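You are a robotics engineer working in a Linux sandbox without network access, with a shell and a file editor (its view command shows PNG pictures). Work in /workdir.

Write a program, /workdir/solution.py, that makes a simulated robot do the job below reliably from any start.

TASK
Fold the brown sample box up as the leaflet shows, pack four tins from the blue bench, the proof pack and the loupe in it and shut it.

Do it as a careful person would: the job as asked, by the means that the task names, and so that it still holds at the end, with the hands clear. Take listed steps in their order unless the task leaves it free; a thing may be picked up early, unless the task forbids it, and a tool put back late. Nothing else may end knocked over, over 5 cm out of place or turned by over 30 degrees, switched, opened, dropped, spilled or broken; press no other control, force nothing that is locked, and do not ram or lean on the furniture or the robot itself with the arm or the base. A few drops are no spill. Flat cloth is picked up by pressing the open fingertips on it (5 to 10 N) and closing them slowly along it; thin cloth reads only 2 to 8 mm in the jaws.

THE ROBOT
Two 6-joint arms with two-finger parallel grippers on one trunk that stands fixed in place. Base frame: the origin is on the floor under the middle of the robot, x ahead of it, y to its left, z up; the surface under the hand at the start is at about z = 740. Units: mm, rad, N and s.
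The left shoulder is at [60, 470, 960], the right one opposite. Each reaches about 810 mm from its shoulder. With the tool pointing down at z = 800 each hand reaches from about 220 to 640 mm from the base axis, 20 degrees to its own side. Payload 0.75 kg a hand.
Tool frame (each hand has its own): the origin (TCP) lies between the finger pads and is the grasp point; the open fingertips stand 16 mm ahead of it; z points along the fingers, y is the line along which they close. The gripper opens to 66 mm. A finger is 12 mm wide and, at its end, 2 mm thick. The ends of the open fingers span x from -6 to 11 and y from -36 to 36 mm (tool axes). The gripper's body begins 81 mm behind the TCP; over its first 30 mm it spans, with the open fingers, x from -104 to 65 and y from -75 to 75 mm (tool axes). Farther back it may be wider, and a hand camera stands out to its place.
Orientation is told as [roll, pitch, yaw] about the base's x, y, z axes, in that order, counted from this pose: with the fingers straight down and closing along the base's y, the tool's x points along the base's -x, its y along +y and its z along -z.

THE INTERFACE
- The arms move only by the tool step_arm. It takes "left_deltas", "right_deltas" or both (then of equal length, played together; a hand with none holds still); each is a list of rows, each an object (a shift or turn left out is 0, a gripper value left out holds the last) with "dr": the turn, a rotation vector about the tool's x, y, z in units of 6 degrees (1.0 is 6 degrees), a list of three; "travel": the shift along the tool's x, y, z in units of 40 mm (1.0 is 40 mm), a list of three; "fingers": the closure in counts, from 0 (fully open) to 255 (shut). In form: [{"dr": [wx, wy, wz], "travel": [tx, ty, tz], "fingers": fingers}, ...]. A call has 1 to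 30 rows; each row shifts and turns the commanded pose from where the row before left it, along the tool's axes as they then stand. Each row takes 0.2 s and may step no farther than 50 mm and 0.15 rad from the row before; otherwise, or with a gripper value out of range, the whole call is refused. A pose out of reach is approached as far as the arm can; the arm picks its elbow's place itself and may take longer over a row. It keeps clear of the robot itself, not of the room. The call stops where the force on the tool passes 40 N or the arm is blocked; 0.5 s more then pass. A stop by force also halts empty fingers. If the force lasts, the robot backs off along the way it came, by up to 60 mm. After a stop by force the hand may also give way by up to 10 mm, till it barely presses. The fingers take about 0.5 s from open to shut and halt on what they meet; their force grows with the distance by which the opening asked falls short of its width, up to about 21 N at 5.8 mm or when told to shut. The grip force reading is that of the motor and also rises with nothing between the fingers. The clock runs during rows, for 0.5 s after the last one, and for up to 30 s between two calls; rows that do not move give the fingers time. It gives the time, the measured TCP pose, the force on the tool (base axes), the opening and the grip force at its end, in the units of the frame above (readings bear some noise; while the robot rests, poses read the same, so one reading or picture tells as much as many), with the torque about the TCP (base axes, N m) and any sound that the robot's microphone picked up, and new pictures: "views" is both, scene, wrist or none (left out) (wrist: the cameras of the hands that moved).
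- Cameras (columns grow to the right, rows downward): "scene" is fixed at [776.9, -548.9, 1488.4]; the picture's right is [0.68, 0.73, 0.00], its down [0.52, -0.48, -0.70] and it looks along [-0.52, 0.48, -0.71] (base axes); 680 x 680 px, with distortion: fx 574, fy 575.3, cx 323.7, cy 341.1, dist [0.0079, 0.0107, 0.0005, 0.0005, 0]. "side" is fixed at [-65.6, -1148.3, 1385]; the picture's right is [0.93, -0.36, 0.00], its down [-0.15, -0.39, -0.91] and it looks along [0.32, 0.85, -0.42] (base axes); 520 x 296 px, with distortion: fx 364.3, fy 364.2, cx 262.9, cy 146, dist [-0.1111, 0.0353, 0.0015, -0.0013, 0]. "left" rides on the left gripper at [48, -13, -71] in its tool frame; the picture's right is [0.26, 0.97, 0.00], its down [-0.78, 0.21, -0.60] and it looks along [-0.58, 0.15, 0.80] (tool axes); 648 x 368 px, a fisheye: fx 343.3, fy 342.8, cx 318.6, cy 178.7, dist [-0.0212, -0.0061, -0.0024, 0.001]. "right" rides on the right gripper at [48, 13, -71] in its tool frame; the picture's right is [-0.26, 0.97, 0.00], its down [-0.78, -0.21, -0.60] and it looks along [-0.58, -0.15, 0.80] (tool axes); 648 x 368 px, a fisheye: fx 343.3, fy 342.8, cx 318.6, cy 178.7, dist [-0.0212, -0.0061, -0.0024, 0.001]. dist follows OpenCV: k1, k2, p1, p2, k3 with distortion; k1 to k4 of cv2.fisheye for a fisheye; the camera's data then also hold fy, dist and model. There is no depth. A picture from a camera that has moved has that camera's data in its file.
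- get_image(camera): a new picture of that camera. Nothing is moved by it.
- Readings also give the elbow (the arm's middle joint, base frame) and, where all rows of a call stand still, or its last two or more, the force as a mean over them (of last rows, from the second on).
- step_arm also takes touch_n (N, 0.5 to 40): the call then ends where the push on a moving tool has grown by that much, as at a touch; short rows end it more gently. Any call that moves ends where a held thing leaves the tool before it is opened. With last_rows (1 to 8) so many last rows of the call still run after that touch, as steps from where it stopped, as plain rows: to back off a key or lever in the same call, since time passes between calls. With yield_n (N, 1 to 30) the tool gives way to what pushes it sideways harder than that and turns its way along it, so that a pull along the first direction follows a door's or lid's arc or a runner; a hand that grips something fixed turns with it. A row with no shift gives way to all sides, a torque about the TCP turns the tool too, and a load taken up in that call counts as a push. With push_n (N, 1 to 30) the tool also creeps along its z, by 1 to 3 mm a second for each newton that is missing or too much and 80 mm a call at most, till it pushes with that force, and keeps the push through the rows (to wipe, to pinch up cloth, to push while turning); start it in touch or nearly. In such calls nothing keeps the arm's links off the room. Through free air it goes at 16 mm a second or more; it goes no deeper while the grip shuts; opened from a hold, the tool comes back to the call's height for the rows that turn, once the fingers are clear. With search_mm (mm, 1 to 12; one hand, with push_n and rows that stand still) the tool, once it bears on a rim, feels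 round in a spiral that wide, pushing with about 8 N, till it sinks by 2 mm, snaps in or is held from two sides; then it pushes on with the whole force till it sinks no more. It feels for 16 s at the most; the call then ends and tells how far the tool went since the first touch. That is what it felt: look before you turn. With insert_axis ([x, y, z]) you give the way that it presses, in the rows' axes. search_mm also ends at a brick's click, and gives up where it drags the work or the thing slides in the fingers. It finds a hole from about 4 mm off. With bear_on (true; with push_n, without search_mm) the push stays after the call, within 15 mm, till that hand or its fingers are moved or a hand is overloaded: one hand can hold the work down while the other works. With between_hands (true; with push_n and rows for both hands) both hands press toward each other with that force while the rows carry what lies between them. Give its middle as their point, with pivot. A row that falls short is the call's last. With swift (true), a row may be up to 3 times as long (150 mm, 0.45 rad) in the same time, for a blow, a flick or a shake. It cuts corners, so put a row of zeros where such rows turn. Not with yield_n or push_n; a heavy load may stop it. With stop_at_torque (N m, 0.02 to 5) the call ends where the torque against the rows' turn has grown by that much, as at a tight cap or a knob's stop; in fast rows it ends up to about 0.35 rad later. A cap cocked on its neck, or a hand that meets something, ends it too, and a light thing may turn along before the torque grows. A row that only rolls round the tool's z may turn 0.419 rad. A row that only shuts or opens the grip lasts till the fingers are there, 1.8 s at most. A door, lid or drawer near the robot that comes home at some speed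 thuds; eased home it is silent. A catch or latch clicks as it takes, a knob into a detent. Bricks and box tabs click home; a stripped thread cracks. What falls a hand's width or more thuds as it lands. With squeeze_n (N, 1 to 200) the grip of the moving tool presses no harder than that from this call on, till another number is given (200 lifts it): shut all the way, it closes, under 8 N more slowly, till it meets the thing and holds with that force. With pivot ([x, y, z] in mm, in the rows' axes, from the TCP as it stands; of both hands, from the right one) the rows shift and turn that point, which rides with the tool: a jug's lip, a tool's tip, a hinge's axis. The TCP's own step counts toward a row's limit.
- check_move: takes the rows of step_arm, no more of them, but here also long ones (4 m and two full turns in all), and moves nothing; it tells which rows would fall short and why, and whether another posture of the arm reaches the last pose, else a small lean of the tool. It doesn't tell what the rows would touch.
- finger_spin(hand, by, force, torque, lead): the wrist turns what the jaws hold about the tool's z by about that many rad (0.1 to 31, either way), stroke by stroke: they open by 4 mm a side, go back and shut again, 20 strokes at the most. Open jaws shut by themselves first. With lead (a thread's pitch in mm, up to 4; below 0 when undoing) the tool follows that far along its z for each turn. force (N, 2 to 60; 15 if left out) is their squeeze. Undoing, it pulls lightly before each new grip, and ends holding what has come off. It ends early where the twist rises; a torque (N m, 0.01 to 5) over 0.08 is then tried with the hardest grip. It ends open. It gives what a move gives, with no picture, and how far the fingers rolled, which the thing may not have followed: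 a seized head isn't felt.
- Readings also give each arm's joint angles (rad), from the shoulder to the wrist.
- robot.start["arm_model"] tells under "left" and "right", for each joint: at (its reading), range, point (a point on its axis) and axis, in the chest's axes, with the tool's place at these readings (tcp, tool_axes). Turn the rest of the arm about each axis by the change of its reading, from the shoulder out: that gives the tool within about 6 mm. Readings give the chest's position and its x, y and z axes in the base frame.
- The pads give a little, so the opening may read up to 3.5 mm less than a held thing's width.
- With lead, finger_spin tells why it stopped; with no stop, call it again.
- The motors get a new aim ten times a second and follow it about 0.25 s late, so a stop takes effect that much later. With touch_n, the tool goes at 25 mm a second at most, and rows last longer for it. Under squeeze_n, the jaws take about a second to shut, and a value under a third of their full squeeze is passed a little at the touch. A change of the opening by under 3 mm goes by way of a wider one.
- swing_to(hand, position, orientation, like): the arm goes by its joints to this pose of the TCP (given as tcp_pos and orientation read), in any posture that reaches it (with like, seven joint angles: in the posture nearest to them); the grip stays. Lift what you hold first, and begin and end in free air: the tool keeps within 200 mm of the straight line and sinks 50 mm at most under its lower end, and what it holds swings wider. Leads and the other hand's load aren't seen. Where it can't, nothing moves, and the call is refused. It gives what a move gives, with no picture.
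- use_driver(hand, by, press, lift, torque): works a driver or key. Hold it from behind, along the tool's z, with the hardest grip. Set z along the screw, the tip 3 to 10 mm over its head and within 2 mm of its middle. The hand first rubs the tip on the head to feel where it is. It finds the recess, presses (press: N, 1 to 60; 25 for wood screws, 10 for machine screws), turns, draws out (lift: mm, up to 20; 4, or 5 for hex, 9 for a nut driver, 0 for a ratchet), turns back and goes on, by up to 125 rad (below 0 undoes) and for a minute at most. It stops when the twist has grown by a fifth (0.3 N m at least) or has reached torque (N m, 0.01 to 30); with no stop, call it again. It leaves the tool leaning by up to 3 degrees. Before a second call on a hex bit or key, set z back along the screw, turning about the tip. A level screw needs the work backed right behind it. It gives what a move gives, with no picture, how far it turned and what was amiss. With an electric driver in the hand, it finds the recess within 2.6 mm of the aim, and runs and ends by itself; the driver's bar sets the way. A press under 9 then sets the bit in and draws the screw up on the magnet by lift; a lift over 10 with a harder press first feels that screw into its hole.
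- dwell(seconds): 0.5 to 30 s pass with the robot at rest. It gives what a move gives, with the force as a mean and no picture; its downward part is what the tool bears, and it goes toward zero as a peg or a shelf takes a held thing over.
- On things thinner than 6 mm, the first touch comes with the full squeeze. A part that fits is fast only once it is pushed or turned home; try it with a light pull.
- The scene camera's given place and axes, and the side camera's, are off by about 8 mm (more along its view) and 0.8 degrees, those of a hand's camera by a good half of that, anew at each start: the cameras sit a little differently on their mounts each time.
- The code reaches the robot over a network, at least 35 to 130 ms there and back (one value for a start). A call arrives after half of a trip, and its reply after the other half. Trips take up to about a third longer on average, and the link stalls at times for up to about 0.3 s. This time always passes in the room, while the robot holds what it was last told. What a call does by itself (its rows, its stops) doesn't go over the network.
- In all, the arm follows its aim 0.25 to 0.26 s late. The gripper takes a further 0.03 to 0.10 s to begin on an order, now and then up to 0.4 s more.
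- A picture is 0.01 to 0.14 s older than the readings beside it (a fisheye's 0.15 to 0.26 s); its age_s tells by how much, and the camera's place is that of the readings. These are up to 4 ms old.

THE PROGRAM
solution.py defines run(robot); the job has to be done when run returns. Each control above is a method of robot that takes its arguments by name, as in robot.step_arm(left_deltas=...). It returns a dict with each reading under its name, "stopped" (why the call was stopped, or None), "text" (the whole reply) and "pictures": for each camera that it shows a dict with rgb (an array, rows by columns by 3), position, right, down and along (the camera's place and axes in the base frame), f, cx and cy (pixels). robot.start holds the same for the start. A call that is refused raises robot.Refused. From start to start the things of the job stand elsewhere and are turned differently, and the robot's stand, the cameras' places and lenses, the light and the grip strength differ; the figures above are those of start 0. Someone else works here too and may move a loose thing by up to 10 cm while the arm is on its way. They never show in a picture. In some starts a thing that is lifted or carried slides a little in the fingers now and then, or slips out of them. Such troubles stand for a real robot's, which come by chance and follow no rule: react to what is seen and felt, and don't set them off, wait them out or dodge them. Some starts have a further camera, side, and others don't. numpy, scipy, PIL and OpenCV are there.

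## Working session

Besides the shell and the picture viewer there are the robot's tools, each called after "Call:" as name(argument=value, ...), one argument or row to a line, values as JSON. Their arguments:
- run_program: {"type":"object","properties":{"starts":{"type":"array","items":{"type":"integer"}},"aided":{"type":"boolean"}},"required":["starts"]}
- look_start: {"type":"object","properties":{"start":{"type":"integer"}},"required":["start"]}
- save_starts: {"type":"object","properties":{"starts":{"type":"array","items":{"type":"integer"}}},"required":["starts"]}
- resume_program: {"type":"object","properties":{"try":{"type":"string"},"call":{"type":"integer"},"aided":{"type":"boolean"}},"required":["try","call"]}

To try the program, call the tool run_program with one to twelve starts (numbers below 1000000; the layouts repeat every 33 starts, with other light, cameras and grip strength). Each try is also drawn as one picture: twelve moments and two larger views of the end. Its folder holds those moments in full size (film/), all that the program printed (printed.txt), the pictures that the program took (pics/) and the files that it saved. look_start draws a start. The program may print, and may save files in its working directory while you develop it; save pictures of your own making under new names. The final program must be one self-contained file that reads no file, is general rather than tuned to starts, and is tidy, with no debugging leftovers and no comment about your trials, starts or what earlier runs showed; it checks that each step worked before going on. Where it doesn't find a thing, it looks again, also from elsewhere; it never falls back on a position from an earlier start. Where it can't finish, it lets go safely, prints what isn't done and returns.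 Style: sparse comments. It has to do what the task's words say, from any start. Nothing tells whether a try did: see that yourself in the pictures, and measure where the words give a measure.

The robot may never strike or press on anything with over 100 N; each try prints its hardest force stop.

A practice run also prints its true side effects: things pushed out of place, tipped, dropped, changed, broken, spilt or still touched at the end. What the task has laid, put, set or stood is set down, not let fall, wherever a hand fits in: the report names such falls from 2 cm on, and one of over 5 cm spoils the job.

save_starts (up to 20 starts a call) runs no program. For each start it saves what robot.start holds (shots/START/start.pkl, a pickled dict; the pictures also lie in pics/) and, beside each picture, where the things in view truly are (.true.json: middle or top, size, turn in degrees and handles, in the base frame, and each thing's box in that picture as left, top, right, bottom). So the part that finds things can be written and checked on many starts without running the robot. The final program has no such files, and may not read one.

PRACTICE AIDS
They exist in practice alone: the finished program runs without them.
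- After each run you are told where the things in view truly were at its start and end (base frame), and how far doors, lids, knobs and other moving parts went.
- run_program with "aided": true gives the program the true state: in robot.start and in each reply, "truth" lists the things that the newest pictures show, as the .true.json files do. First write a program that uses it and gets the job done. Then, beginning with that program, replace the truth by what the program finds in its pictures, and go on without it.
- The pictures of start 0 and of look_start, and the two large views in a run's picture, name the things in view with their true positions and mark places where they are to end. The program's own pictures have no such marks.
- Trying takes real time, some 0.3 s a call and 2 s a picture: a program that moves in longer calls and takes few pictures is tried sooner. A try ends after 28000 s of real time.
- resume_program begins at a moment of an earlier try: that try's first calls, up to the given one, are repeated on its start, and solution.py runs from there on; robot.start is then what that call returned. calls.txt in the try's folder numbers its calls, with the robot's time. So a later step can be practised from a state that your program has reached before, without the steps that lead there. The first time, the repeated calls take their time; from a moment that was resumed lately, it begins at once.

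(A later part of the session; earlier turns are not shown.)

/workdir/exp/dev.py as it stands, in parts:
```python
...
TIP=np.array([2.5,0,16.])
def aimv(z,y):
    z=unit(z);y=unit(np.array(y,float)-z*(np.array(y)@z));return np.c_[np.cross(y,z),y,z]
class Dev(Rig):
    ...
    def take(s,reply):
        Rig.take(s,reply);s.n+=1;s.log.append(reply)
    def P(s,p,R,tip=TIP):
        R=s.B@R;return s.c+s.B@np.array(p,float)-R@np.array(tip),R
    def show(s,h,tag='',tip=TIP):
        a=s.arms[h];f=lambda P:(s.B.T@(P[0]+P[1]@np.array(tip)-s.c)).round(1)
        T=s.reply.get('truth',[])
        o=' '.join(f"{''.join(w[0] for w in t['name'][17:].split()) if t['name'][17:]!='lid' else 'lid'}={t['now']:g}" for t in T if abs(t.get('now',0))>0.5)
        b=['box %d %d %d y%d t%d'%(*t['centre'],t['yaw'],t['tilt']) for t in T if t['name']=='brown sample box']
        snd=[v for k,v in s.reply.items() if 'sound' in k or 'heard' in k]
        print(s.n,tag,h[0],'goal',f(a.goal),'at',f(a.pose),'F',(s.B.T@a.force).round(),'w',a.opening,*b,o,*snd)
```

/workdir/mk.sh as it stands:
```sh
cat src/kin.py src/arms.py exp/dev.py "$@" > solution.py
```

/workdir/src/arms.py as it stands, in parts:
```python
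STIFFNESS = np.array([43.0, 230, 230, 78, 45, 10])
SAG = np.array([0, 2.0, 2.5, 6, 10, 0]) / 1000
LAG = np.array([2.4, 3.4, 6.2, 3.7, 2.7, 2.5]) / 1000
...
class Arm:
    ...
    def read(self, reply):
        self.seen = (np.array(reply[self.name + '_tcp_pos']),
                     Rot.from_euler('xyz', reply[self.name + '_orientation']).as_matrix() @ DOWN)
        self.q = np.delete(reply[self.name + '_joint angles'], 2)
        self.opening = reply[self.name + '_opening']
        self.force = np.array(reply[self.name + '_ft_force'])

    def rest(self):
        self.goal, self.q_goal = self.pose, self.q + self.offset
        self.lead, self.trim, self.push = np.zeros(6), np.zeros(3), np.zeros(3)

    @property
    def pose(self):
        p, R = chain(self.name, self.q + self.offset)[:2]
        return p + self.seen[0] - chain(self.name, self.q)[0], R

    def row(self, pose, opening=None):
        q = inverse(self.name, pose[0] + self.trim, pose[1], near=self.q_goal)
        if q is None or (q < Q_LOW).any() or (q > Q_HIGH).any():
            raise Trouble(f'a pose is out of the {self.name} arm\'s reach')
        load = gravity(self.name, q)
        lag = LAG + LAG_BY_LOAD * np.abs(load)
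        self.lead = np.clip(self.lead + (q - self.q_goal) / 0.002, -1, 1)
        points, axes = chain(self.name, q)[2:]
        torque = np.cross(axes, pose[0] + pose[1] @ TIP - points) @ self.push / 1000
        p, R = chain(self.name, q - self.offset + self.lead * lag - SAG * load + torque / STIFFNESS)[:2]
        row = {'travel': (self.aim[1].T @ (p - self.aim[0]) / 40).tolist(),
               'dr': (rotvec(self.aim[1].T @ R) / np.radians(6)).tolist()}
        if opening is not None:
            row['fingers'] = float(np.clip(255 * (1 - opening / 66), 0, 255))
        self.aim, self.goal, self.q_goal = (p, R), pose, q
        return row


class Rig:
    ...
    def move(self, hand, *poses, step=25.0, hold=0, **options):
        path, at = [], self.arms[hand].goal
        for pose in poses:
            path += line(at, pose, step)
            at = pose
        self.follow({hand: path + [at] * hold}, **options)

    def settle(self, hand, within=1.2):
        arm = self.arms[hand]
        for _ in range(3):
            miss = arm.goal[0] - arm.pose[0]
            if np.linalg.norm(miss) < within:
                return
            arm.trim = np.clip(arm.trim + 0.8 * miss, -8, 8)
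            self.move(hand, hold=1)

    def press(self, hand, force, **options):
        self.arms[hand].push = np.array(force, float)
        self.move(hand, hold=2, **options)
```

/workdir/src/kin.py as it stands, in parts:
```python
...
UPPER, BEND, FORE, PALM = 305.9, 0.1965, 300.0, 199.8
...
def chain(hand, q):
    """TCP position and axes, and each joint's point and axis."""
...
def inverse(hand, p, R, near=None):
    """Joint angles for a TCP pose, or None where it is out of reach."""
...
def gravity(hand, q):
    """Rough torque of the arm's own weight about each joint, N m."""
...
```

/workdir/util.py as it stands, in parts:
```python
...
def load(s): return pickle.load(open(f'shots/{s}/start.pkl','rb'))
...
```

Call:
run_program(
  starts=[24],
  aided=true,
)

```text
start 24: the program ran to its end; ended at 27 s after 12 calls; force stops 0; side effects: ink box is still touched; picture: runs/010_start24/film.png
truly, at the start (base frame, mm): brown sample box middle [358.0, -62.0, 741.0], turned -2.0 degrees; tin middle [462.0, -279.0, 749.0], turned -76.0 degrees; brown sample box inside top [358.0, -60.0, 743.0], turned -2.0 degrees; tin middle [549.0, -331.0, 749.0], turned 8.0 degrees; tin middle [270.0, 390.0, 749.0], turned 169.0 degrees; tin middle [610.0, 250.0, 749.0], turned -110.0 degrees; proof pack middle [386.0, -320.0, 749.0], turned 150.0 degrees; loupe middle [537.0, 337.0, 749.0], turned 175.0 degrees; brown sample box inner wall middle [353.0, -217.0, 741.0], turned to 0.0 degrees (shut 90.0, open 0.0); brown sample box wall top middle [354.0, -192.0, 741.0], turned to -0.0 degrees (shut 90.0, open 0.0); brown sample box front wall middle [355.0, -166.0, 741.0], turned to -0.0 degrees (shut 90.0, open 0.0); brown sample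 box lid middle [363.0, 141.0, 741.0], turned to 0.0 degrees (shut 90.0, open 0.0); brown sample box left lid wing middle [254.0, 147.0, 741.0], turned to 0.0 degrees (shut 90.0, open 0.0); brown sample box back wall middle [360.0, 42.0, 741.0], turned to -0.0 degrees (shut 90.0, open 0.0); brown sample box right front ear middle [474.0, -172.0, 741.0], turned to -0.0 degrees (shut 90.0, open 0.0); brown sample box left back ear middle [242.0, 45.0, 741.0], turned to 0.0 degrees (shut 90.0, open 0.0)
truly, at the end (base frame, mm): brown sample box middle [336.0, -60.0, 741.0], turned -5.0 degrees; tin middle [462.0, -279.0, 749.0], turned -76.0 degrees; brown sample box inside top [336.0, -58.0, 743.0], turned -5.0 degrees; tin middle [549.0, -331.0, 749.0], turned 8.0 degrees; tin middle [270.0, 390.0, 749.0], turned 169.0 degrees; tin middle [610.0, 250.0, 749.0], turned -110.0 degrees; proof pack middle [386.0, -320.0, 749.0], turned 150.0 degrees; loupe middle [537.0, 337.0, 749.0], turned 175.0 degrees; brown sample box right side middle [454.0, -71.0, 742.0], turned to 0.1 degrees (shut 90.0, open 0.0); brown sample box right front ear middle [444.0, -178.0, 742.0], turned to 0.3 degrees (shut 90.0, open 0.0); brown sample box right back ear middle [464.0, 32.0, 742.0], turned to 0.0 degrees (shut 90.0, open 0.0); brown sample box front wall middle [326.0, -164.0, 742.0], turned to 0.0 degrees (shut 90.0, open 0.0); brown sample box wall top middle [324.0, -190.0, 742.0], turned to -0.0 degrees (shut 90.0, open 0.0); brown sample box inner wall middle [321.0, -215.0, 742.0], turned to -0.0 degrees (shut 90.0, open 0.0); brown sample box back wall middle [346.0, 44.0, 741.0], turned to 0.0 degrees (shut 90.0, open 0.0); leaflet middle [680.0, -45.0, 873.0], turned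 -106.0 degrees
truly, parts that move: brown sample box inner wall turns from 90 (shut) to 0 (open) degrees: 0 at the start, 0 to 0 on the way, -0 at the end; brown sample box wall top turns from 90 (shut) to 0 (open) degrees: -0 at the start, -0 to -0 on the way, -0 at the end; brown sample box front wall turns from 90 (shut) to 0 (open) degrees: -0 at the start, -0 to 0.3 on the way, 0 at the end; brown sample box lid turns from 90 (shut) to 0 (open) degrees: 0 at the start, 0 to 0 on the way, 0 at the end; brown sample box left lid wing turns from 90 (shut) to 0 (open) degrees: 0 at the start, 0 to 0 on the way, 0 at the end; brown sample box back wall turns from 90 (shut) to 0 (open) degrees: -0 at the start, -0 to -0 on the way, 0 at the end; brown sample box right front ear turns from 90 (shut) to 0 (open) degrees: -0 at the start, -0 to 0.3 on the way, 0.3 at the end; brown sample box left back ear turns from 90 (shut) to 0 (open) degrees: 0 at the start, 0 to 0 on the way, 0 at the end
7  r goal [ 80. -40.   5.] at [ 81.3 -39.4   4.4] F [ 9.  8. 21.] w 66.0 box 358 -62 741 y-2 t0 
      roll -2.1 grip 0.0
8  r goal [ 87.7 -40.    4.7] at [ 89.1 -41.1   4.7] F [9. 7. 8.] w 44.5 box 352 -62 742 y-3 t0 rs=0.8
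      roll -2.4 grip 5.7
9 10 r goal [ 91.6 -40.    6.5] at [ 89.4 -44.3   4.8] F [ 5.  6. 10.] w 20.7 box 347 -62 742 y-4 t0 
      roll 6.7 grip 0.3
10  r goal [ 69.4 -40.    3.6] at [ 71.2 -45.1   5. ] F [3. 1. 3.] w 65.6 box 336 -60 741 y-5 t0 
      roll 7.0 grip 0.2
11  r goal [ 69.4 -40.    3.6] at [ 70.6 -45.1   5. ] F [2. 0. 2.] w 65.6 box 336 -60 741 y-5 t0 
      roll 6.9 grip 0.0
12  r goal [ 69.4 -40.    3.6] at [ 70.6 -45.1   5. ] F [2. 1. 2.] w 65.6 box 336 -60 741 y-5 t0 
      roll 6.9 grip 0.2
```

```bash
cd /workdir && python3 - <<'E'
s=open('src/arms.py').read()
s=s.replace("""        self.force = np.array(reply[self.name + '_ft_force'])
""","""        self.force = np.array(reply[self.name + '_ft_force'])
        z = self.seen[1][:, 2]
        twist = 1000 * np.array(reply[self.name + '_torque']) + np.cross(z * PALM, self.force)
        self.side_force = np.cross(twist, z) / (PALM + TIP[2])
""")
open('src/arms.py','w').write(s)
s=open('exp/dev.py').read()
s=s.replace("'w',a.opening","'S',(s.B.T@a.side_force).round(1),'w',a.opening")
open('exp/dev.py','w').write(s)
E
cat > exp/e9.py <<'E'
def run(robot):
    g=Dev(robot)
    g.move('left',(np.array([330,200,1020.]),aimv([.3,-.8,-.6],[1,0,0])),opening=0)
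    RL=aimv([0.3,-.5,-1],[1,0,0])
    RR=aimv([-.14,0,-1],[-1,0,0]);T=[2.5,-33,16];V=-10
    def to(p,tag='',**k): g.move('right',g.P(p,RR,T),**k);g.show('right',tag,T)
    to([147,V,40])
    g.move('left',g.P([0,V,40],RL));g.move('left',g.P([0,V,14],RL),step=8);g.settle('left');g.show('left')
    g.move('left',g.P([0,V,4],RL),step=4);g.press('left',[0,0,-18]);g.show('left')
    to([146,V,12],step=8);g.settle('right');g.show('right','',T)
    to([146,V,2.3],step=3)
    g.press('right',[0,0,-3]);g.show('right','',T)
    g.arms['right'].push=np.array([-4,0,-3.])
    to([140,V,2.3],step=2)
    g.press('left',[4,0,-18]);g.show('left')
    g.press('right',[-10,0,-2],views='wrist');g.show('right','',T)
    g.press('right',[-10,0,1]);g.show('right','',T)
    for th in(2,4,7,10,14,18,23,30,40):
        t=np.radians(th)
        to([96.3+44*np.cos(t),V,2.3+44*np.sin(t)],th,step=2,views='wrist' if th in(7,23) else None)
    g.arms['right'].push=np.zeros(3)
    to([150,V,40],step=4)
    g.take(robot.dwell(seconds=10));g.show('right')
E
sh mk.sh exp/e9.py
```

```text
(no output)
```

Call:
run_program(
  starts=[24],
  aided=true,
)

```text
start 24: the program crashed; ended at 15 s after 8 calls; force stops 0; side effects: none; picture: runs/011_start24/film.png
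truly, at the start (base frame, mm): brown sample box middle [358.0, -62.0, 741.0], turned -2.0 degrees; tin middle [462.0, -279.0, 749.0], turned -76.0 degrees; brown sample box inside top [358.0, -60.0, 743.0], turned -2.0 degrees; tin middle [549.0, -331.0, 749.0], turned 8.0 degrees; tin middle [270.0, 390.0, 749.0], turned 169.0 degrees; tin middle [610.0, 250.0, 749.0], turned -110.0 degrees; proof pack middle [386.0, -320.0, 749.0], turned 150.0 degrees; loupe middle [537.0, 337.0, 749.0], turned 175.0 degrees; brown sample box inner wall middle [353.0, -217.0, 741.0], turned to 0.0 degrees (shut 90.0, open 0.0); brown sample box wall top middle [354.0, -192.0, 741.0], turned to -0.0 degrees (shut 90.0, open 0.0); brown sample box front wall middle [355.0, -166.0, 741.0], turned to -0.0 degrees (shut 90.0, open 0.0); brown sample box lid middle [363.0, 141.0, 741.0], turned to 0.0 degrees (shut 90.0, open 0.0); brown sample box left lid wing middle [254.0, 147.0, 741.0], turned to 0.0 degrees (shut 90.0, open 0.0); brown sample box back wall middle [360.0, 42.0, 741.0], turned to -0.0 degrees (shut 90.0, open 0.0); brown sample box right front ear middle [474.0, -172.0, 741.0], turned to -0.0 degrees (shut 90.0, open 0.0); brown sample box left back ear middle [242.0, 45.0, 741.0], turned to 0.0 degrees (shut 90.0, open 0.0)
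truly, at the end (base frame, mm): brown sample box middle [358.0, -62.0, 741.0], turned -2.0 degrees; tin middle [462.0, -279.0, 749.0], turned -76.0 degrees; brown sample box inside top [358.0, -60.0, 743.0], turned -2.0 degrees; tin middle [549.0, -331.0, 749.0], turned 8.0 degrees; tin middle [270.0, 390.0, 749.0], turned 169.0 degrees; tin middle [610.0, 250.0, 749.0], turned -110.0 degrees; proof pack middle [386.0, -320.0, 749.0], turned 150.0 degrees; loupe middle [537.0, 337.0, 749.0], turned 175.0 degrees; brown sample box right side middle [477.0, -65.0, 741.0], turned to 0.0 degrees (shut 90.0, open 0.0); brown sample box front wall middle [355.0, -166.0, 741.0], turned to -0.0 degrees (shut 90.0, open 0.0); brown sample box back wall middle [360.0, 42.0, 741.0], turned to -0.0 degrees (shut 90.0, open 0.0); brown sample box right front ear middle [474.0, -172.0, 741.0], turned to -0.0 degrees (shut 90.0, open 0.0); brown sample box left side middle [238.0, -59.0, 741.0], turned to 0.0 degrees (shut 90.0, open 0.0); brown sample box right back ear middle [479.0, 38.0, 741.0], turned to 0.0 degrees (shut 90.0, open 0.0); brown sample box wall top middle [354.0, -192.0, 741.0], turned to -0.0 degrees (shut 90.0, open 0.0); brown sample box inner wall middle [353.0, -217.0, 741.0], turned to 0.0 degrees (shut 90.0, open 0.0)
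truly, parts that move: brown sample box inner wall turns from 90 (shut) to 0 (open) degrees: 0 at the start, 0 to 0 on the way, 0 at the end; brown sample box wall top turns from 90 (shut) to 0 (open) degrees: -0 at the start, -0 to -0 on the way, -0 at the end; brown sample box front wall turns from 90 (shut) to 0 (open) degrees: -0 at the start, -0 to -0 on the way, -0 at the end; brown sample box lid turns from 90 (shut) to 0 (open) degrees: 0 at the start, 0 to 0 on the way, 0 at the end; brown sample box left lid wing turns from 90 (shut) to 0 (open) degrees: 0 at the start, 0 to 0 on the way, 0 at the end; brown sample box back wall turns from 90 (shut) to 0 (open) degrees: -0 at the start, -0 to -0 on the way, -0 at the end; brown sample box right front ear turns from 90 (shut) to 0 (open) degrees: -0 at the start, -0 to -0 on the way, -0 at the end; brown sample box left back ear turns from 90 (shut) to 0 (open) degrees: 0 at the start, 0 to 0 on the way, 0 at the end
2  r goal [147. -10.  40.] at [145.3 -12.2  35.6] F [-15. -16.   2.] S [-12.9 -13.9   1.8] w 66.0 box 358 -62 741 y-2 t0 
6  l goal [ -0. -10.  14.] at [ 0.8 -9.4 13.6] F [ 0. -1. -8.] S [-1.1  0.6 -0.6] w 0.0 box 358 -62 741 y-2 t0 
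Traceback (most recent call last):
  File "solution.py", line 226, in run
    g.move('left',g.P([0,V,4],RL),step=4);g.press('left',[0,0,-18]);g.show('left')
                                          ~~~~~~~^^^^^^^^^^^^^^^^^^
  File "solution.py", line 195, in press
    self.move(hand, hold=2, **options)
    ~~~~~~~~~^^^^^^^^^^^^^^^^^^^^^^^^^
  File "solution.py", line 182, in move
    self.follow({hand: path + [at] * hold}, **options)
    ~~~~~~~~~~~^^^^^^^^^^^^^^^^^^^^^^^^^^^^^^^^^^^^^^^
  File "solution.py", line 172, in follow
    self.take(self.robot.step_arm(**rows, **options))
              ~~~~~~~~~~~~~~~~~~~^^^^^^^^^^^^^^^^^^^
Refused: row 1 steps farther than a row can; nothing moved
```

```bash
cd /workdir && python3 - <<'E'
s=open('src/arms.py').read()
s=s.replace("""        z = self.seen[1][:, 2]
        twist = 1000 * np.array(reply[self.name + '_torque']) + np.cross(z * PALM, self.force)
        self.side_force = np.cross(twist, z) / (PALM + TIP[2])
""","")
s=s.replace("""    def row(self, pose, opening=None):
""","""    @property
    def side_force(self):
        \"\"\"The push across the fingers, told by how far the wrist's joints give way.\"\"\"
        q = inverse(self.name, *self.seen, near=self.q)
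        give = inverse(self.name, *self.aim, near=q) - q + SAG * gravity(self.name, q) - self.lead * LAG
        p, R, points, axes = chain(self.name, q)
        levers = np.cross(axes, p + R @ TIP - points)[3:5] / 1000
        return np.linalg.lstsq(np.vstack([levers, R[:, 2]]), np.r_[(STIFFNESS * give)[3:5], 0], rcond=0.03)[0]

    def row(self, pose, opening=None):
        change = self.want - self.push
        self.push = self.push + change * min(1, 3 / (np.linalg.norm(change) + 1e-9))
""")
s=s.replace("self.lead, self.trim, self.push = np.zeros(6), np.zeros(3), np.zeros(3)","self.lead, self.trim, self.push, self.want = np.zeros(6), np.zeros(3), np.zeros(3), np.zeros(3)")
s=s.replace("""        self.arms[hand].push = np.array(force, float)
        self.move(hand, hold=2, **options)""","""        arm = self.arms[hand]
        arm.want = np.array(force, float)
        self.move(hand, hold=int(np.linalg.norm(arm.want - arm.push) / 3), **options)""")
open('src/arms.py','w').write(s)
E
sed -i 's/\.push=/.want=/' exp/e9.py; sh mk.sh exp/e9.py
```

```text
(no output)
```

Call:
run_program(
  starts=[24],
  aided=true,
)

```text
start 24: the program crashed; ended at 36 s after 27 calls; force stops 1, the hardest at 40 N; side effects: ink box is still touched; picture: runs/012_start24/film.png
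truly, at the start (base frame, mm): brown sample box middle [358.0, -62.0, 741.0], turned -2.0 degrees; tin middle [462.0, -279.0, 749.0], turned -76.0 degrees; brown sample box inside top [358.0, -60.0, 743.0], turned -2.0 degrees; tin middle [549.0, -331.0, 749.0], turned 8.0 degrees; tin middle [270.0, 390.0, 749.0], turned 169.0 degrees; tin middle [610.0, 250.0, 749.0], turned -110.0 degrees; proof pack middle [386.0, -320.0, 749.0], turned 150.0 degrees; loupe middle [537.0, 337.0, 749.0], turned 175.0 degrees; brown sample box inner wall middle [353.0, -217.0, 741.0], turned to 0.0 degrees (shut 90.0, open 0.0); brown sample box wall top middle [354.0, -192.0, 741.0], turned to -0.0 degrees (shut 90.0, open 0.0); brown sample box front wall middle [355.0, -166.0, 741.0], turned to -0.0 degrees (shut 90.0, open 0.0); brown sample box lid middle [363.0, 141.0, 741.0], turned to 0.0 degrees (shut 90.0, open 0.0); brown sample box left lid wing middle [254.0, 147.0, 741.0], turned to 0.0 degrees (shut 90.0, open 0.0); brown sample box back wall middle [360.0, 42.0, 741.0], turned to -0.0 degrees (shut 90.0, open 0.0); brown sample box right front ear middle [474.0, -172.0, 741.0], turned to -0.0 degrees (shut 90.0, open 0.0); brown sample box left back ear middle [242.0, 45.0, 741.0], turned to 0.0 degrees (shut 90.0, open 0.0)
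truly, at the end (base frame, mm): brown sample box middle [355.0, -62.0, 741.0], turned -2.0 degrees; tin middle [462.0, -279.0, 749.0], turned -76.0 degrees; brown sample box inside top [355.0, -60.0, 743.0], turned -2.0 degrees; tin middle [549.0, -331.0, 749.0], turned 8.0 degrees; tin middle [270.0, 390.0, 749.0], turned 169.0 degrees; tin middle [610.0, 250.0, 749.0], turned -110.0 degrees; proof pack middle [386.0, -320.0, 749.0], turned 150.0 degrees; loupe middle [537.0, 337.0, 749.0], turned 175.0 degrees; brown sample box right side middle [474.0, -66.0, 742.0], turned to 2.0 degrees (shut 90.0, open 0.0); brown sample box front wall middle [351.0, -166.0, 742.0], turned to 0.0 degrees (shut 90.0, open 0.0); brown sample box back wall middle [359.0, 42.0, 742.0], turned to 0.0 degrees (shut 90.0, open 0.0); brown sample box right back ear middle [478.0, 37.0, 742.0], turned to 0.0 degrees (shut 90.0, open 0.0); brown sample box left side middle [236.0, -57.0, 742.0], turned to 0.1 degrees (shut 90.0, open 0.0); brown sample box right front ear middle [470.0, -173.0, 742.0], turned to -0.0 degrees (shut 90.0, open 0.0); brown sample box wall top middle [350.0, -192.0, 742.0], turned to -0.0 degrees (shut 90.0, open 0.0); brown sample box inner wall middle [349.0, -217.0, 742.0], turned to -0.0 degrees (shut 90.0, open 0.0)
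truly, parts that move: brown sample box inner wall turns from 90 (shut) to 0 (open) degrees: 0 at the start, 0 to 0 on the way, -0 at the end; brown sample box wall top turns from 90 (shut) to 0 (open) degrees: -0 at the start, -0 to -0 on the way, -0 at the end; brown sample box front wall turns from 90 (shut) to 0 (open) degrees: -0 at the start, -0 to -0 on the way, 0 at the end; brown sample box lid turns from 90 (shut) to 0 (open) degrees: 0 at the start, 0 to 0 on the way, 0 at the end; brown sample box left lid wing turns from 90 (shut) to 0 (open) degrees: 0 at the start, 0 to 0 on the way, 0 at the end; brown sample box back wall turns from 90 (shut) to 0 (open) degrees: -0 at the start, -0 to 0.1 on the way, 0 at the end; brown sample box right front ear turns from 90 (shut) to 0 (open) degrees: -0 at the start, -0 to -0 on the way, -0 at the end; brown sample box left back ear turns from 90 (shut) to 0 (open) degrees: 0 at the start, 0 to 0 on the way, 0 at the end
6  l goal [ -0. -10.   4.] at [ 0.8 -9.6  3.6] F [-3.  0. 23.] S [-3.6  4.  -2.8] w 0.0 box 357 -62 741 y-2 t0 
17  r goal [140.  -10.    2.3] at [137.6  -9.1   4.1] F [31. 15. -5.] S [-9.9  1.3  1.3] w 66.0 box 356 -62 741 y-2 t0 rs=2.7
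18  r goal [140.  -10.    2.3] at [136.6  -9.7   5.8] F [13. -1. -6.] S [-9.8  2.9  1.3] w 66.0 box 355 -62 741 y-2 t0 rs=5
19 2 r goal [140.3 -10.    3.8] at [136.1  -9.3  12.1] F [  4. -10.  -4.] S [-5.7  6.1  0.7] w 66.0 box 355 -62 741 y-2 t0 rs=13.1
20 4 r goal [140.2 -10.    5.4] at [136.   -9.2  12.3] F [15.  1. -6.] S [-5.8  6.7  0.7] w 66.0 box 355 -62 741 y-2 t0 rs=13.3
21 7 r goal [140.  -10.    7.7] at [135.9  -9.3  11.9] F [32. 16. -6.] S [-8.4  4.   1.1] w 66.0 box 355 -62 741 y-2 t0 rs=12.8
22 10 r goal [139.6 -10.    9.9] at [135.1  -9.4  13.7] F [32. 17. -6.] S [-9.2  2.7  1.2] w 66.0 box 355 -62 741 y-2 t0 rs=15.2
23 14 r goal [139.  -10.   12.9] at [134.6  -9.4  15.4] F [29. 13. -8.] S [-9.4  2.9  1.3] w 66.0 box 355 -62 741 y-2 t0 rs=17.3
24 18 r goal [138.1 -10.   15.9] at [109.7   5.5  14.1] F [17. 10. -7.] S [-5.4  1.2  0.8] w 65.3 box 355 -62 741 y-2 t0 rs=2
25 23 r goal [136.8 -10.   19.5] at [106.6   4.8  12.9] F [ 21.  14. -10.] S [-4.   0.6  0.7] w 65.3 box 355 -62 741 y-2 t0 rs=2
26 30 r goal [134.4 -10.   24.3] at [105.6   3.5  12.6] F [ 24.  17. -13.] S [-3.4  2.3  0.5] w 64.9 box 355 -62 741 y-2 t0 rs=2
Traceback (most recent call last):
  File "solution.py", line 246, in run
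    to([96.3+44*np.cos(t),V,2.3+44*np.sin(t)],th,step=2,views='wrist' if th in(7,23) else None)
    ~~^^^^^^^^^^^^^^^^^^^^^^^^^^^^^^^^^^^^^^^^^^^^^^^^^^^^^^^^^^^^^^^^^^^^^^^^^^^^^^^^^^^^^^^^^
  File "solution.py", line 232, in to
    def to(p,tag='',**k): g.move('right',g.P(p,RR,T),**k);g.show('right',tag,T)
                          ~~~~~~^^^^^^^^^^^^^^^^^^^^^^^^^
  File "solution.py", line 190, in move
    self.follow({hand: path + [at] * hold}, **options)
    ~~~~~~~~~~~^^^^^^^^^^^^^^^^^^^^^^^^^^^^^^^^^^^^^^^
  File "solution.py", line 183, in follow
    raise Trouble(self.reply['stopped'] or short[0])
<run_path>.Trouble: stopped in row 4 (right hand): the force on the tool passed its limit at 40 N (the readings are from after the stop) (hand on the other arm); the commanded pose is now the measured one
```

```bash
cd /workdir && cat > exp/e9.py <<'E'
def run(robot):
    g=Dev(robot)
    g.move('left',(np.array([330,200,1020.]),aimv([.3,-.8,-.6],[1,0,0])),opening=0)
    RL=aimv([0.3,-.6,-1],[1,0,0])
    RR=aimv([-.14,0,-1],[-1,0,0]);T=[2.5,-33,16];V=-10
    def to(p,tag='',R=RR,**k): g.move('right',g.P(p,R,T),**k);g.show('right',tag,T)
    to([147,V,40])
    g.move('left',g.P([-60,40,40],RL));g.move('left',g.P([-60,40,14],RL),step=8);g.settle('left');g.show('left')
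    g.move('left',g.P([-60,40,4],RL),step=4);g.press('left',[0,0,-18]);g.show('left')
    to([146,V,12],step=8);g.settle('right');g.show('right','',T)
    to([146,V,2.3],step=3)
    g.press('right',[0,0,-3]);g.show('right','',T)
    g.arms['right'].want=np.array([-3,0,-3.])
    to([140,V,2.3],step=2)
    g.press('right',[-5,0,-2],views='wrist');g.show('right','',T)
    to([140,V,7],step=2)
    g.arms['right'].want=np.zeros(3)
    to([146,V,7],step=4)
    R2=aimv([-.35,0,-1],[-1,0,0])
    to([146,V,2.3],R=R2,step=2);g.press('right',[0,0,-3]);g.show('right','',T)
    g.arms['right'].want=np.array([-4,0,-3.])
    to([139,V,2.3],R=R2,step=2,hold=1,views='wrist')
    for th in(7,14,23,35,50,65,80,95):
        t=np.radians(th)
        g.arms['right'].want=-5*np.array([np.cos(t/2),0,np.sin(t/2)])
        to([96.3+42*np.cos(t),V,2.3+38*np.sin(t)],th,R=R2,step=3,views='wrist' if th in(7,23,65) else None)
    g.arms['right'].want=np.zeros(3)
    to([150,V,40],step=4)
    g.take(robot.dwell(seconds=10));g.show('right')
E
sh mk.sh exp/e9.py
```

```text
(no output)
```

Call:
run_program(
  starts=[24],
  aided=true,
)

```text
start 24: the program crashed; ended at 24 s after 15 calls; force stops 0; side effects: ink box is still touched; picture: runs/013_start24/film.png
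truly, at the start (base frame, mm): brown sample box middle [358.0, -62.0, 741.0], turned -2.0 degrees; tin middle [462.0, -279.0, 749.0], turned -76.0 degrees; brown sample box inside top [358.0, -60.0, 743.0], turned -2.0 degrees; tin middle [549.0, -331.0, 749.0], turned 8.0 degrees; tin middle [270.0, 390.0, 749.0], turned 169.0 degrees; tin middle [610.0, 250.0, 749.0], turned -110.0 degrees; proof pack middle [386.0, -320.0, 749.0], turned 150.0 degrees; loupe middle [537.0, 337.0, 749.0], turned 175.0 degrees; brown sample box inner wall middle [353.0, -217.0, 741.0], turned to 0.0 degrees (shut 90.0, open 0.0); brown sample box wall top middle [354.0, -192.0, 741.0], turned to -0.0 degrees (shut 90.0, open 0.0); brown sample box front wall middle [355.0, -166.0, 741.0], turned to -0.0 degrees (shut 90.0, open 0.0); brown sample box lid middle [363.0, 141.0, 741.0], turned to 0.0 degrees (shut 90.0, open 0.0); brown sample box left lid wing middle [254.0, 147.0, 741.0], turned to 0.0 degrees (shut 90.0, open 0.0); brown sample box back wall middle [360.0, 42.0, 741.0], turned to -0.0 degrees (shut 90.0, open 0.0); brown sample box right front ear middle [474.0, -172.0, 741.0], turned to -0.0 degrees (shut 90.0, open 0.0); brown sample box left back ear middle [242.0, 45.0, 741.0], turned to 0.0 degrees (shut 90.0, open 0.0)
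truly, at the end (base frame, mm): brown sample box middle [357.0, -64.0, 741.0], turned -2.0 degrees; tin middle [462.0, -279.0, 749.0], turned -76.0 degrees; brown sample box inside top [357.0, -62.0, 743.0], turned -2.0 degrees; tin middle [549.0, -331.0, 749.0], turned 8.0 degrees; tin middle [270.0, 390.0, 749.0], turned 169.0 degrees; tin middle [610.0, 250.0, 749.0], turned -110.0 degrees; proof pack middle [386.0, -320.0, 749.0], turned 150.0 degrees; loupe middle [537.0, 337.0, 749.0], turned 175.0 degrees; brown sample box right side middle [476.0, -68.0, 742.0], turned to 0.9 degrees (shut 90.0, open 0.0); brown sample box left side middle [238.0, -59.0, 742.0], turned to 0.2 degrees (shut 90.0, open 0.0); brown sample box left back ear middle [242.0, 44.0, 742.0], turned to 0.1 degrees (shut 90.0, open 0.0); brown sample box back wall middle [361.0, 41.0, 741.0], turned to 0.2 degrees (shut 90.0, open 0.0); brown sample box right front ear middle [472.0, -175.0, 742.0], turned to -0.0 degrees (shut 90.0, open 0.0); brown sample box right back ear middle [480.0, 36.0, 742.0], turned to 0.1 degrees (shut 90.0, open 0.0); brown sample box front wall middle [353.0, -168.0, 742.0], turned to 0.0 degrees (shut 90.0, open 0.0); brown sample box left front ear middle [234.0, -166.0, 742.0], turned to -0.0 degrees (shut 90.0, open 0.0)
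truly, parts that move: brown sample box inner wall turns from 90 (shut) to 0 (open) degrees: 0 at the start, 0 to 0 on the way, 0 at the end; brown sample box wall top turns from 90 (shut) to 0 (open) degrees: -0 at the start, -0 to -0 on the way, -0 at the end; brown sample box front wall turns from 90 (shut) to 0 (open) degrees: -0 at the start, -0 to -0 on the way, 0 at the end; brown sample box lid turns from 90 (shut) to 0 (open) degrees: 0 at the start, 0 to 0 on the way, 0 at the end; brown sample box left lid wing turns from 90 (shut) to 0 (open) degrees: 0 at the start, 0 to 0 on the way, 0 at the end; brown sample box back wall turns from 90 (shut) to 0 (open) degrees: -0 at the start, -0 to 0.2 on the way, 0.2 at the end; brown sample box right front ear turns from 90 (shut) to 0 (open) degrees: -0 at the start, -0 to -0 on the way, -0 at the end; brown sample box left back ear turns from 90 (shut) to 0 (open) degrees: 0 at the start, 0 to 0.1 on the way, 0.1 at the end
2  r goal [147. -10.  40.] at [145.3 -12.2  35.6] F [-15. -16.   2.] S [-2.7 -2.4  0.4] w 66.0 box 358 -62 741 y-2 t0 
4  l goal [-60.  40.  14.] at [-61.   39.5  13.6] F [-2.  4.  5.] S [34.2 21.9 -2.6] w 0.0 box 358 -62 741 y-2 t0 
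6  l goal [-60.  40.   4.] at [-60.3  40.4   4. ] F [-1.  1. 25.] S [ 2.7  8.9 -4.1] w 0.0 box 358 -63 741 y-1 t0 
7  r goal [146. -10.  12.] at [143.4 -12.9   4.2] F [-16. -15.   2.] S [-2.1 -2.6  0.3] w 66.0 box 358 -63 741 y-1 t0 
10  r goal [146. -10.  12.] at [145.8  -9.1  13.3] F [ 4.  5. -4.] S [-0.7 -1.5  0.1] w 66.0 box 358 -63 741 y-1 t0 
11  r goal [146.  -10.    2.3] at [144.8 -11.2   2.3] F [-8. -7.  7.] S [-1.3 -0.8  0.2] w 65.6 box 358 -63 741 y-1 t0 
12  r goal [146.  -10.    2.3] at [145.2 -11.1   2.1] F [ 9.  9. 12.] S [-0.7 -1.4  0.1] w 64.9 box 358 -63 741 y-1 t0 
13  r goal [140.  -10.    2.3] at [140.  -10.2   2.2] F [22. 17. -3.] S [-2.2  0.4  0.3] w 66.0 box 358 -63 741 y-1 t0 
13  r goal [140.  -10.    2.3] at [140.  -10.2   2.2] F [22. 17. -3.] S [-2.2  0.4  0.3] w 66.0 box 358 -63 741 y-1 t0 
14  r goal [140. -10.   7.] at [138.3 -12.3   4.4] F [23. 14. -8.] S [-5.9  1.3  0.8] w 66.0 box 357 -64 741 y-2 t0 rs=2.7
15  r goal [146. -10.   7.] at [145.7  -9.3   6.2] F [-16. -15.   3.] S [-0.6 -0.6  0.1] w 66.0 box 357 -64 741 y-2 t0 rs=0.9
Traceback (most recent call last):
  File "solution.py", line 246, in run
    to([146,V,2.3],R=R2,step=2);g.press('right',[0,0,-3]);g.show('right','',T)
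    ~~^^^^^^^^^^^^^^^^^^^^^^^^^
  File "solution.py", line 232, in to
    def to(p,tag='',R=RR,**k): g.move('right',g.P(p,R,T),**k);g.show('right',tag,T)
                               ~~~~~~^^^^^^^^^^^^^^^^^^^^^^^^
  File "solution.py", line 190, in move
    self.follow({hand: path + [at] * hold}, **options)
    ~~~~~~~~~~~^^^^^^^^^^^^^^^^^^^^^^^^^^^^^^^^^^^^^^^
  File "solution.py", line 176, in follow
    rows = {h + '_deltas': [self.arms[h].row(path[min(i, len(path) - 1)], opening if i == 0 else None)
                            ~~~~~~~~~~~~~~~~^^^^^^^^^^^^^^^^^^^^^^^^^^^^^^^^^^^^^^^^^^^^^^^^^^^^^^^^^^
  File "solution.py", line 145, in row
    raise Trouble(f'a pose is out of the {self.name} arm\'s reach')
<run_path>.Trouble: a pose is out of the right arm's reach
```

```bash
cd /workdir && sed -i 's|hold=int(np.linalg.norm(arm.want - arm.push) / 3)|hold=1 + int(np.linalg.norm(arm.want - arm.push) / 3)|' src/arms.py && cat > mock.py <<'E'
# kinematic stand-in for dry runs: python3 mock.py [start]
import sys,runpy,pickle,numpy as np,io,contextlib
from scipy.spatial.transform import Rotation as Rot
S=runpy.run_path('solution.py')
class Mock:
    class Refused(Exception):pass
    def __init__(s,n):
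        s.start=pickle.load(open(f'shots/{n}/start.pkl','rb'));s.r=dict(s.start);s.calls=0
        s.aim={h:S['Arm'](h,s.start).aim for h in S['HANDS']}
    def step_arm(s,**k):
        s.calls+=1;r=dict(s.r);r['stopped']=None
        for h in S['HANDS']:
            for row in k.get(h+'_deltas',[]):
                p,R=s.aim[h];t=np.array(row['travel'])*40;d=np.array(row['dr'])*np.radians(6)
                if np.linalg.norm(t)>50 or np.linalg.norm(d)>.15: raise s.Refused('too far')
                s.aim[h]=(p+R@t,R@S['rot'](d))
                if 'fingers' in row: r[h+'_opening']=round(66*(1-row['fingers']/255),1)
                q=S['inverse'](h,*s.aim[h],near=np.delete(r[h+'_joint angles'],2))
                q=q+S['SAG']*S['gravity'](h,q);p,R=S['chain'](h,q)[:2]
                r[h+'_tcp_pos']=p;r[h+'_orientation']=Rot.from_matrix(R@S['DOWN']).as_euler('xyz');r[h+'_joint angles']=np.insert(q,2,0)
        s.r=r;return r
    def dwell(s,**k): return s.r
m=Mock(int(sys.argv[1]) if len(sys.argv)>1 else 24)
with contextlib.redirect_stdout(io.StringIO()): S['run'](m)
print('dry run ok, calls',m.calls)
E
cat > exp/e9.py <<'E'
def run(robot):
    g=Dev(robot);a=g.arms['right']
    g.move('left',(np.array([330,200,1020.]),aimv([.3,-.8,-.6],[1,0,0])),opening=0)
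    RL=aimv([0.3,-.6,-1],[1,0,0])
    RR=aimv([-.2,0,-1],[-1,0,0]);T=[2.5,-33,16];V=-55
    def to(p,tag='',R=RR,**k): g.move('right',g.P(p,R,T),**k);g.show('right',tag,T)
    to([147,V,40])
    g.move('left',g.P([-60,10,40],RL));g.move('left',g.P([-60,10,14],RL),step=8);g.settle('left')
    g.move('left',g.P([-60,10,4],RL),step=4);g.press('left',[0,0,-20]);g.show('left')
    to([146,V,12],step=8);g.settle('right');g.show('right','',T)
    to([146,V,2.3],step=3)
    g.press('right',[0,0,-3])
    a.want=np.array([-3,0,-3.])
    to([140,V,2.3],step=2)
    g.press('right',[-6,0,-2],views='wrist');g.show('right','',T)
    for th in(7,14,23,35,50,65,80,95):
        t=np.radians(th)
        a.want=-6*np.array([np.cos(t),0,np.sin(t)])
        to([95+44*np.cos(t),V,2.3+44*np.sin(t)],th,step=3,views='wrist' if th in(7,23,65) else None)
    a.want=np.zeros(3)
    to([110,V,60],step=4)
    g.take(robot.dwell(seconds=10));g.show('right')
E
sh mk.sh exp/e9.py; python3 mock.py
```

```text
dry run ok, calls 26
```

Call:
run_program(
  starts=[24],
  aided=true,
)

```text
start 24: the program ran to its end; ended at 48 s after 27 calls; force stops 0; side effects: ink box is still touched; picture: runs/014_start24/film.png
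truly, at the start (base frame, mm): brown sample box middle [358.0, -62.0, 741.0], turned -2.0 degrees; tin middle [462.0, -279.0, 749.0], turned -76.0 degrees; brown sample box inside top [358.0, -60.0, 743.0], turned -2.0 degrees; tin middle [549.0, -331.0, 749.0], turned 8.0 degrees; tin middle [270.0, 390.0, 749.0], turned 169.0 degrees; tin middle [610.0, 250.0, 749.0], turned -110.0 degrees; proof pack middle [386.0, -320.0, 749.0], turned 150.0 degrees; loupe middle [537.0, 337.0, 749.0], turned 175.0 degrees; brown sample box inner wall middle [353.0, -217.0, 741.0], turned to 0.0 degrees (shut 90.0, open 0.0); brown sample box wall top middle [354.0, -192.0, 741.0], turned to -0.0 degrees (shut 90.0, open 0.0); brown sample box front wall middle [355.0, -166.0, 741.0], turned to -0.0 degrees (shut 90.0, open 0.0); brown sample box lid middle [363.0, 141.0, 741.0], turned to 0.0 degrees (shut 90.0, open 0.0); brown sample box left lid wing middle [254.0, 147.0, 741.0], turned to 0.0 degrees (shut 90.0, open 0.0); brown sample box back wall middle [360.0, 42.0, 741.0], turned to -0.0 degrees (shut 90.0, open 0.0); brown sample box right front ear middle [474.0, -172.0, 741.0], turned to -0.0 degrees (shut 90.0, open 0.0); brown sample box left back ear middle [242.0, 45.0, 741.0], turned to 0.0 degrees (shut 90.0, open 0.0)
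truly, at the end (base frame, mm): brown sample box middle [355.0, -63.0, 741.0], turned -3.0 degrees; tin middle [462.0, -279.0, 749.0], turned -76.0 degrees; brown sample box inside top [355.0, -61.0, 743.0], turned -3.0 degrees; tin middle [549.0, -331.0, 749.0], turned 8.0 degrees; tin middle [270.0, 390.0, 749.0], turned 169.0 degrees; tin middle [610.0, 250.0, 749.0], turned -110.0 degrees; proof pack middle [386.0, -320.0, 749.0], turned 150.0 degrees; loupe middle [537.0, 337.0, 749.0], turned 175.0 degrees; brown sample box left side middle [236.0, -58.0, 742.0], turned to 0.1 degrees (shut 90.0, open 0.0); brown sample box right side middle [474.0, -69.0, 742.0], turned to 0.0 degrees (shut 90.0, open 0.0); brown sample box right front ear middle [469.0, -175.0, 742.0], turned to -0.0 degrees (shut 90.0, open 0.0); brown sample box left back ear middle [241.0, 46.0, 742.0], turned to 0.1 degrees (shut 90.0, open 0.0); brown sample box back wall middle [360.0, 41.0, 741.0], turned to 0.1 degrees (shut 90.0, open 0.0); brown sample box front wall middle [351.0, -167.0, 742.0], turned to 0.0 degrees (shut 90.0, open 0.0); brown sample box left front ear middle [232.0, -164.0, 742.0], turned to 0.0 degrees (shut 90.0, open 0.0); brown sample box wall top middle [349.0, -193.0, 742.0], turned to -0.0 degrees (shut 90.0, open 0.0)
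truly, parts that move: brown sample box inner wall turns from 90 (shut) to 0 (open) degrees: 0 at the start, 0 to 0 on the way, -0 at the end; brown sample box wall top turns from 90 (shut) to 0 (open) degrees: -0 at the start, -0 to -0 on the way, -0 at the end; brown sample box front wall turns from 90 (shut) to 0 (open) degrees: -0 at the start, -0 to -0 on the way, 0 at the end; brown sample box lid turns from 90 (shut) to 0 (open) degrees: 0 at the start, 0 to 0 on the way, 0 at the end; brown sample box left lid wing turns from 90 (shut) to 0 (open) degrees: 0 at the start, 0 to 0 on the way, 0 at the end; brown sample box back wall turns from 90 (shut) to 0 (open) degrees: -0 at the start, -0 to 0.1 on the way, 0.1 at the end; brown sample box right front ear turns from 90 (shut) to 0 (open) degrees: -0 at the start, -0 to -0 on the way, -0 at the end; brown sample box left back ear turns from 90 (shut) to 0 (open) degrees: 0 at the start, 0 to 0.1 on the way, 0.1 at the end
2  r goal [147. -55.  40.] at [145.1 -57.3  36.4] F [-13. -12.   2.] S [-1.8 -1.4  0.4] w 66.0 box 358 -62 741 y-2 t0 
9  l goal [-60.  10.   4.] at [-58.7  11.2   3.9] F [ 2. -5. 22.] S [20.7 17.7 -3.6] w 0.0 box 358 -62 741 y-2 t0 
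10  r goal [146. -55.  12.] at [145.1 -56.8   8.6] F [3. 2. 5.] S [-0.4 -1.3  0.1] w 66.0 box 358 -62 741 y-2 t0 
13  r goal [146. -55.  12.] at [147.2 -54.1  13.4] F [-15. -14.   2.] S [ 0.4 -0.5 -0.1] w 66.0 box 358 -62 741 y-2 t0 
14  r goal [146.  -55.    2.3] at [146.8 -53.6   5.3] F [-3. -2.  4.] S [ 0.6 -0.3 -0.1] w 66.0 box 358 -62 741 y-2 t0 
16  r goal [140.  -55.    2.3] at [138.8 -53.6   3.4] F [23. 15. -6.] S [-3.4  0.9  0.6] w 66.0 box 357 -62 741 y-2 t0 rs=0.7
17  r goal [140.  -55.    2.3] at [137.7 -55.1   3.5] F [23. 11. -6.] S [-6.8  1.   1.3] w 66.0 box 356 -62 741 y-2 t0 rs=1.2
18 7 r goal [138.7 -55.    7.7] at [136.1 -56.7   8.7] F [24. 12. -8.] S [-7.5  1.4  1.5] w 66.0 box 356 -63 741 y-2 t0 rs=7.9
19 14 r goal [137.7 -55.   12.9] at [120.1 -43.4  11.3] F [15. 13. -7.] S [-2.7 -0.1  0.6] w 66.0 box 355 -63 741 y-3 t0 
20 23 r goal [135.5 -55.   19.5] at [109.9 -37.2  16.1] F [15. 14. -6.] S [-1.3 -1.6  0.3] w 66.0 box 355 -63 741 y-3 t0 
21 35 r goal [131.  -55.   27.5] at [108.7 -40.   22.6] F [14. 14. -6.] S [-0.5 -1.6  0.2] w 66.0 box 355 -63 741 y-3 t0 
22 50 r goal [123.3 -55.   36. ] at [105.7 -44.7  30.7] F [16. 15. -4.] S [-0.5 -0.9  0.1] w 66.0 box 355 -63 741 y-3 t0 
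23 65 r goal [113.6 -55.   42.2] at [101.8 -49.   35.7] F [15. 14. -4.] S [ 1.   0.1 -0.2] w 66.0 box 355 -63 741 y-3 t0 
24 80 r goal [102.6 -55.   45.6] at [ 97.  -52.7  40.1] F [14. 13. -4.] S [-0.7 -1.   0.2] w 66.0 box 355 -63 741 y-3 t0 
25 95 r goal [ 91.2 -55.   46.1] at [ 92.5 -57.5  41.2] F [14. 12. -5.] S [ 0.4 -0.2 -0.1] w 66.0 box 355 -63 741 y-3 t0 
26  r goal [110. -55.  60.] at [110.9 -53.6  62.4] F [-12. -10.   2.] S [-0.4  1.5  0.1] w 66.0 box 355 -63 741 y-3 t0 
27  r goal [ 77.6 -55.   66.5] at [ 79.3 -53.4  68.8] F [-6. -5.  1.] S [-0.7  1.8  0.1] w 66.0 box 355 -63 741 y-3 t0
```

```bash
cd /workdir && cat > exp/e9.py <<'E'
def run(robot):
    g=Dev(robot);a=g.arms['right']
    g.move('left',(np.array([330,200,1020.]),aimv([.3,-.8,-.6],[1,0,0])),opening=0)
    RL=aimv([0.3,-.6,-1],[1,0,0])
    RR=aimv([-.17,0,-1],[-1,0,0]);T=[2.5,-33,16];V=-55
    def to(p,tag='',R=RR,**k): g.move('right',g.P(p,R,T),**k);g.show('right',tag,T)
    to([147,V,40])
    g.move('left',g.P([-60,10,40],RL));g.move('left',g.P([-60,10,14],RL),step=8)
    g.move('left',g.P([-60,10,4],RL),step=4);g.press('left',[0,0,-20]);g.show('left')
    to([146,V,12],step=8)
    a.want=np.array([0,0,-4.])
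    to([146,V,2.3],step=3,hold=1)
    a.want=np.array([-5,0,-4.])
    to([140,V,2.3],step=2,hold=1)
    a.want=np.array([-5,0,0.])
    to([140,V,7],step=2,hold=1)
    a.want=np.zeros(3)
    to([146,V,7],step=3)
    a.want=np.array([0,0,-5.])
    to([146,V,2.3],step=3,hold=1)
    a.want=np.array([-6,0,-5.])
    to([139,V,2.3],step=2,hold=1,views='wrist')
    for th in(7,14,23,35,50,65,80,95):
        t=np.radians(th)
        a.want=np.array([-6,0,min(th,20)*.1*np.cos(t)**3])
        to([94+44*np.cos(t),V,1.5+40*np.sin(t)],th,step=3,views='wrist' if th in(7,23,65) else None)
    a.want=np.zeros(3)
    to([110,V,60],step=4)
    g.take(robot.dwell(seconds=10));g.show('right')
E
sh mk.sh exp/e9.py; python3 mock.py
```

```text
dry run ok, calls 22
```

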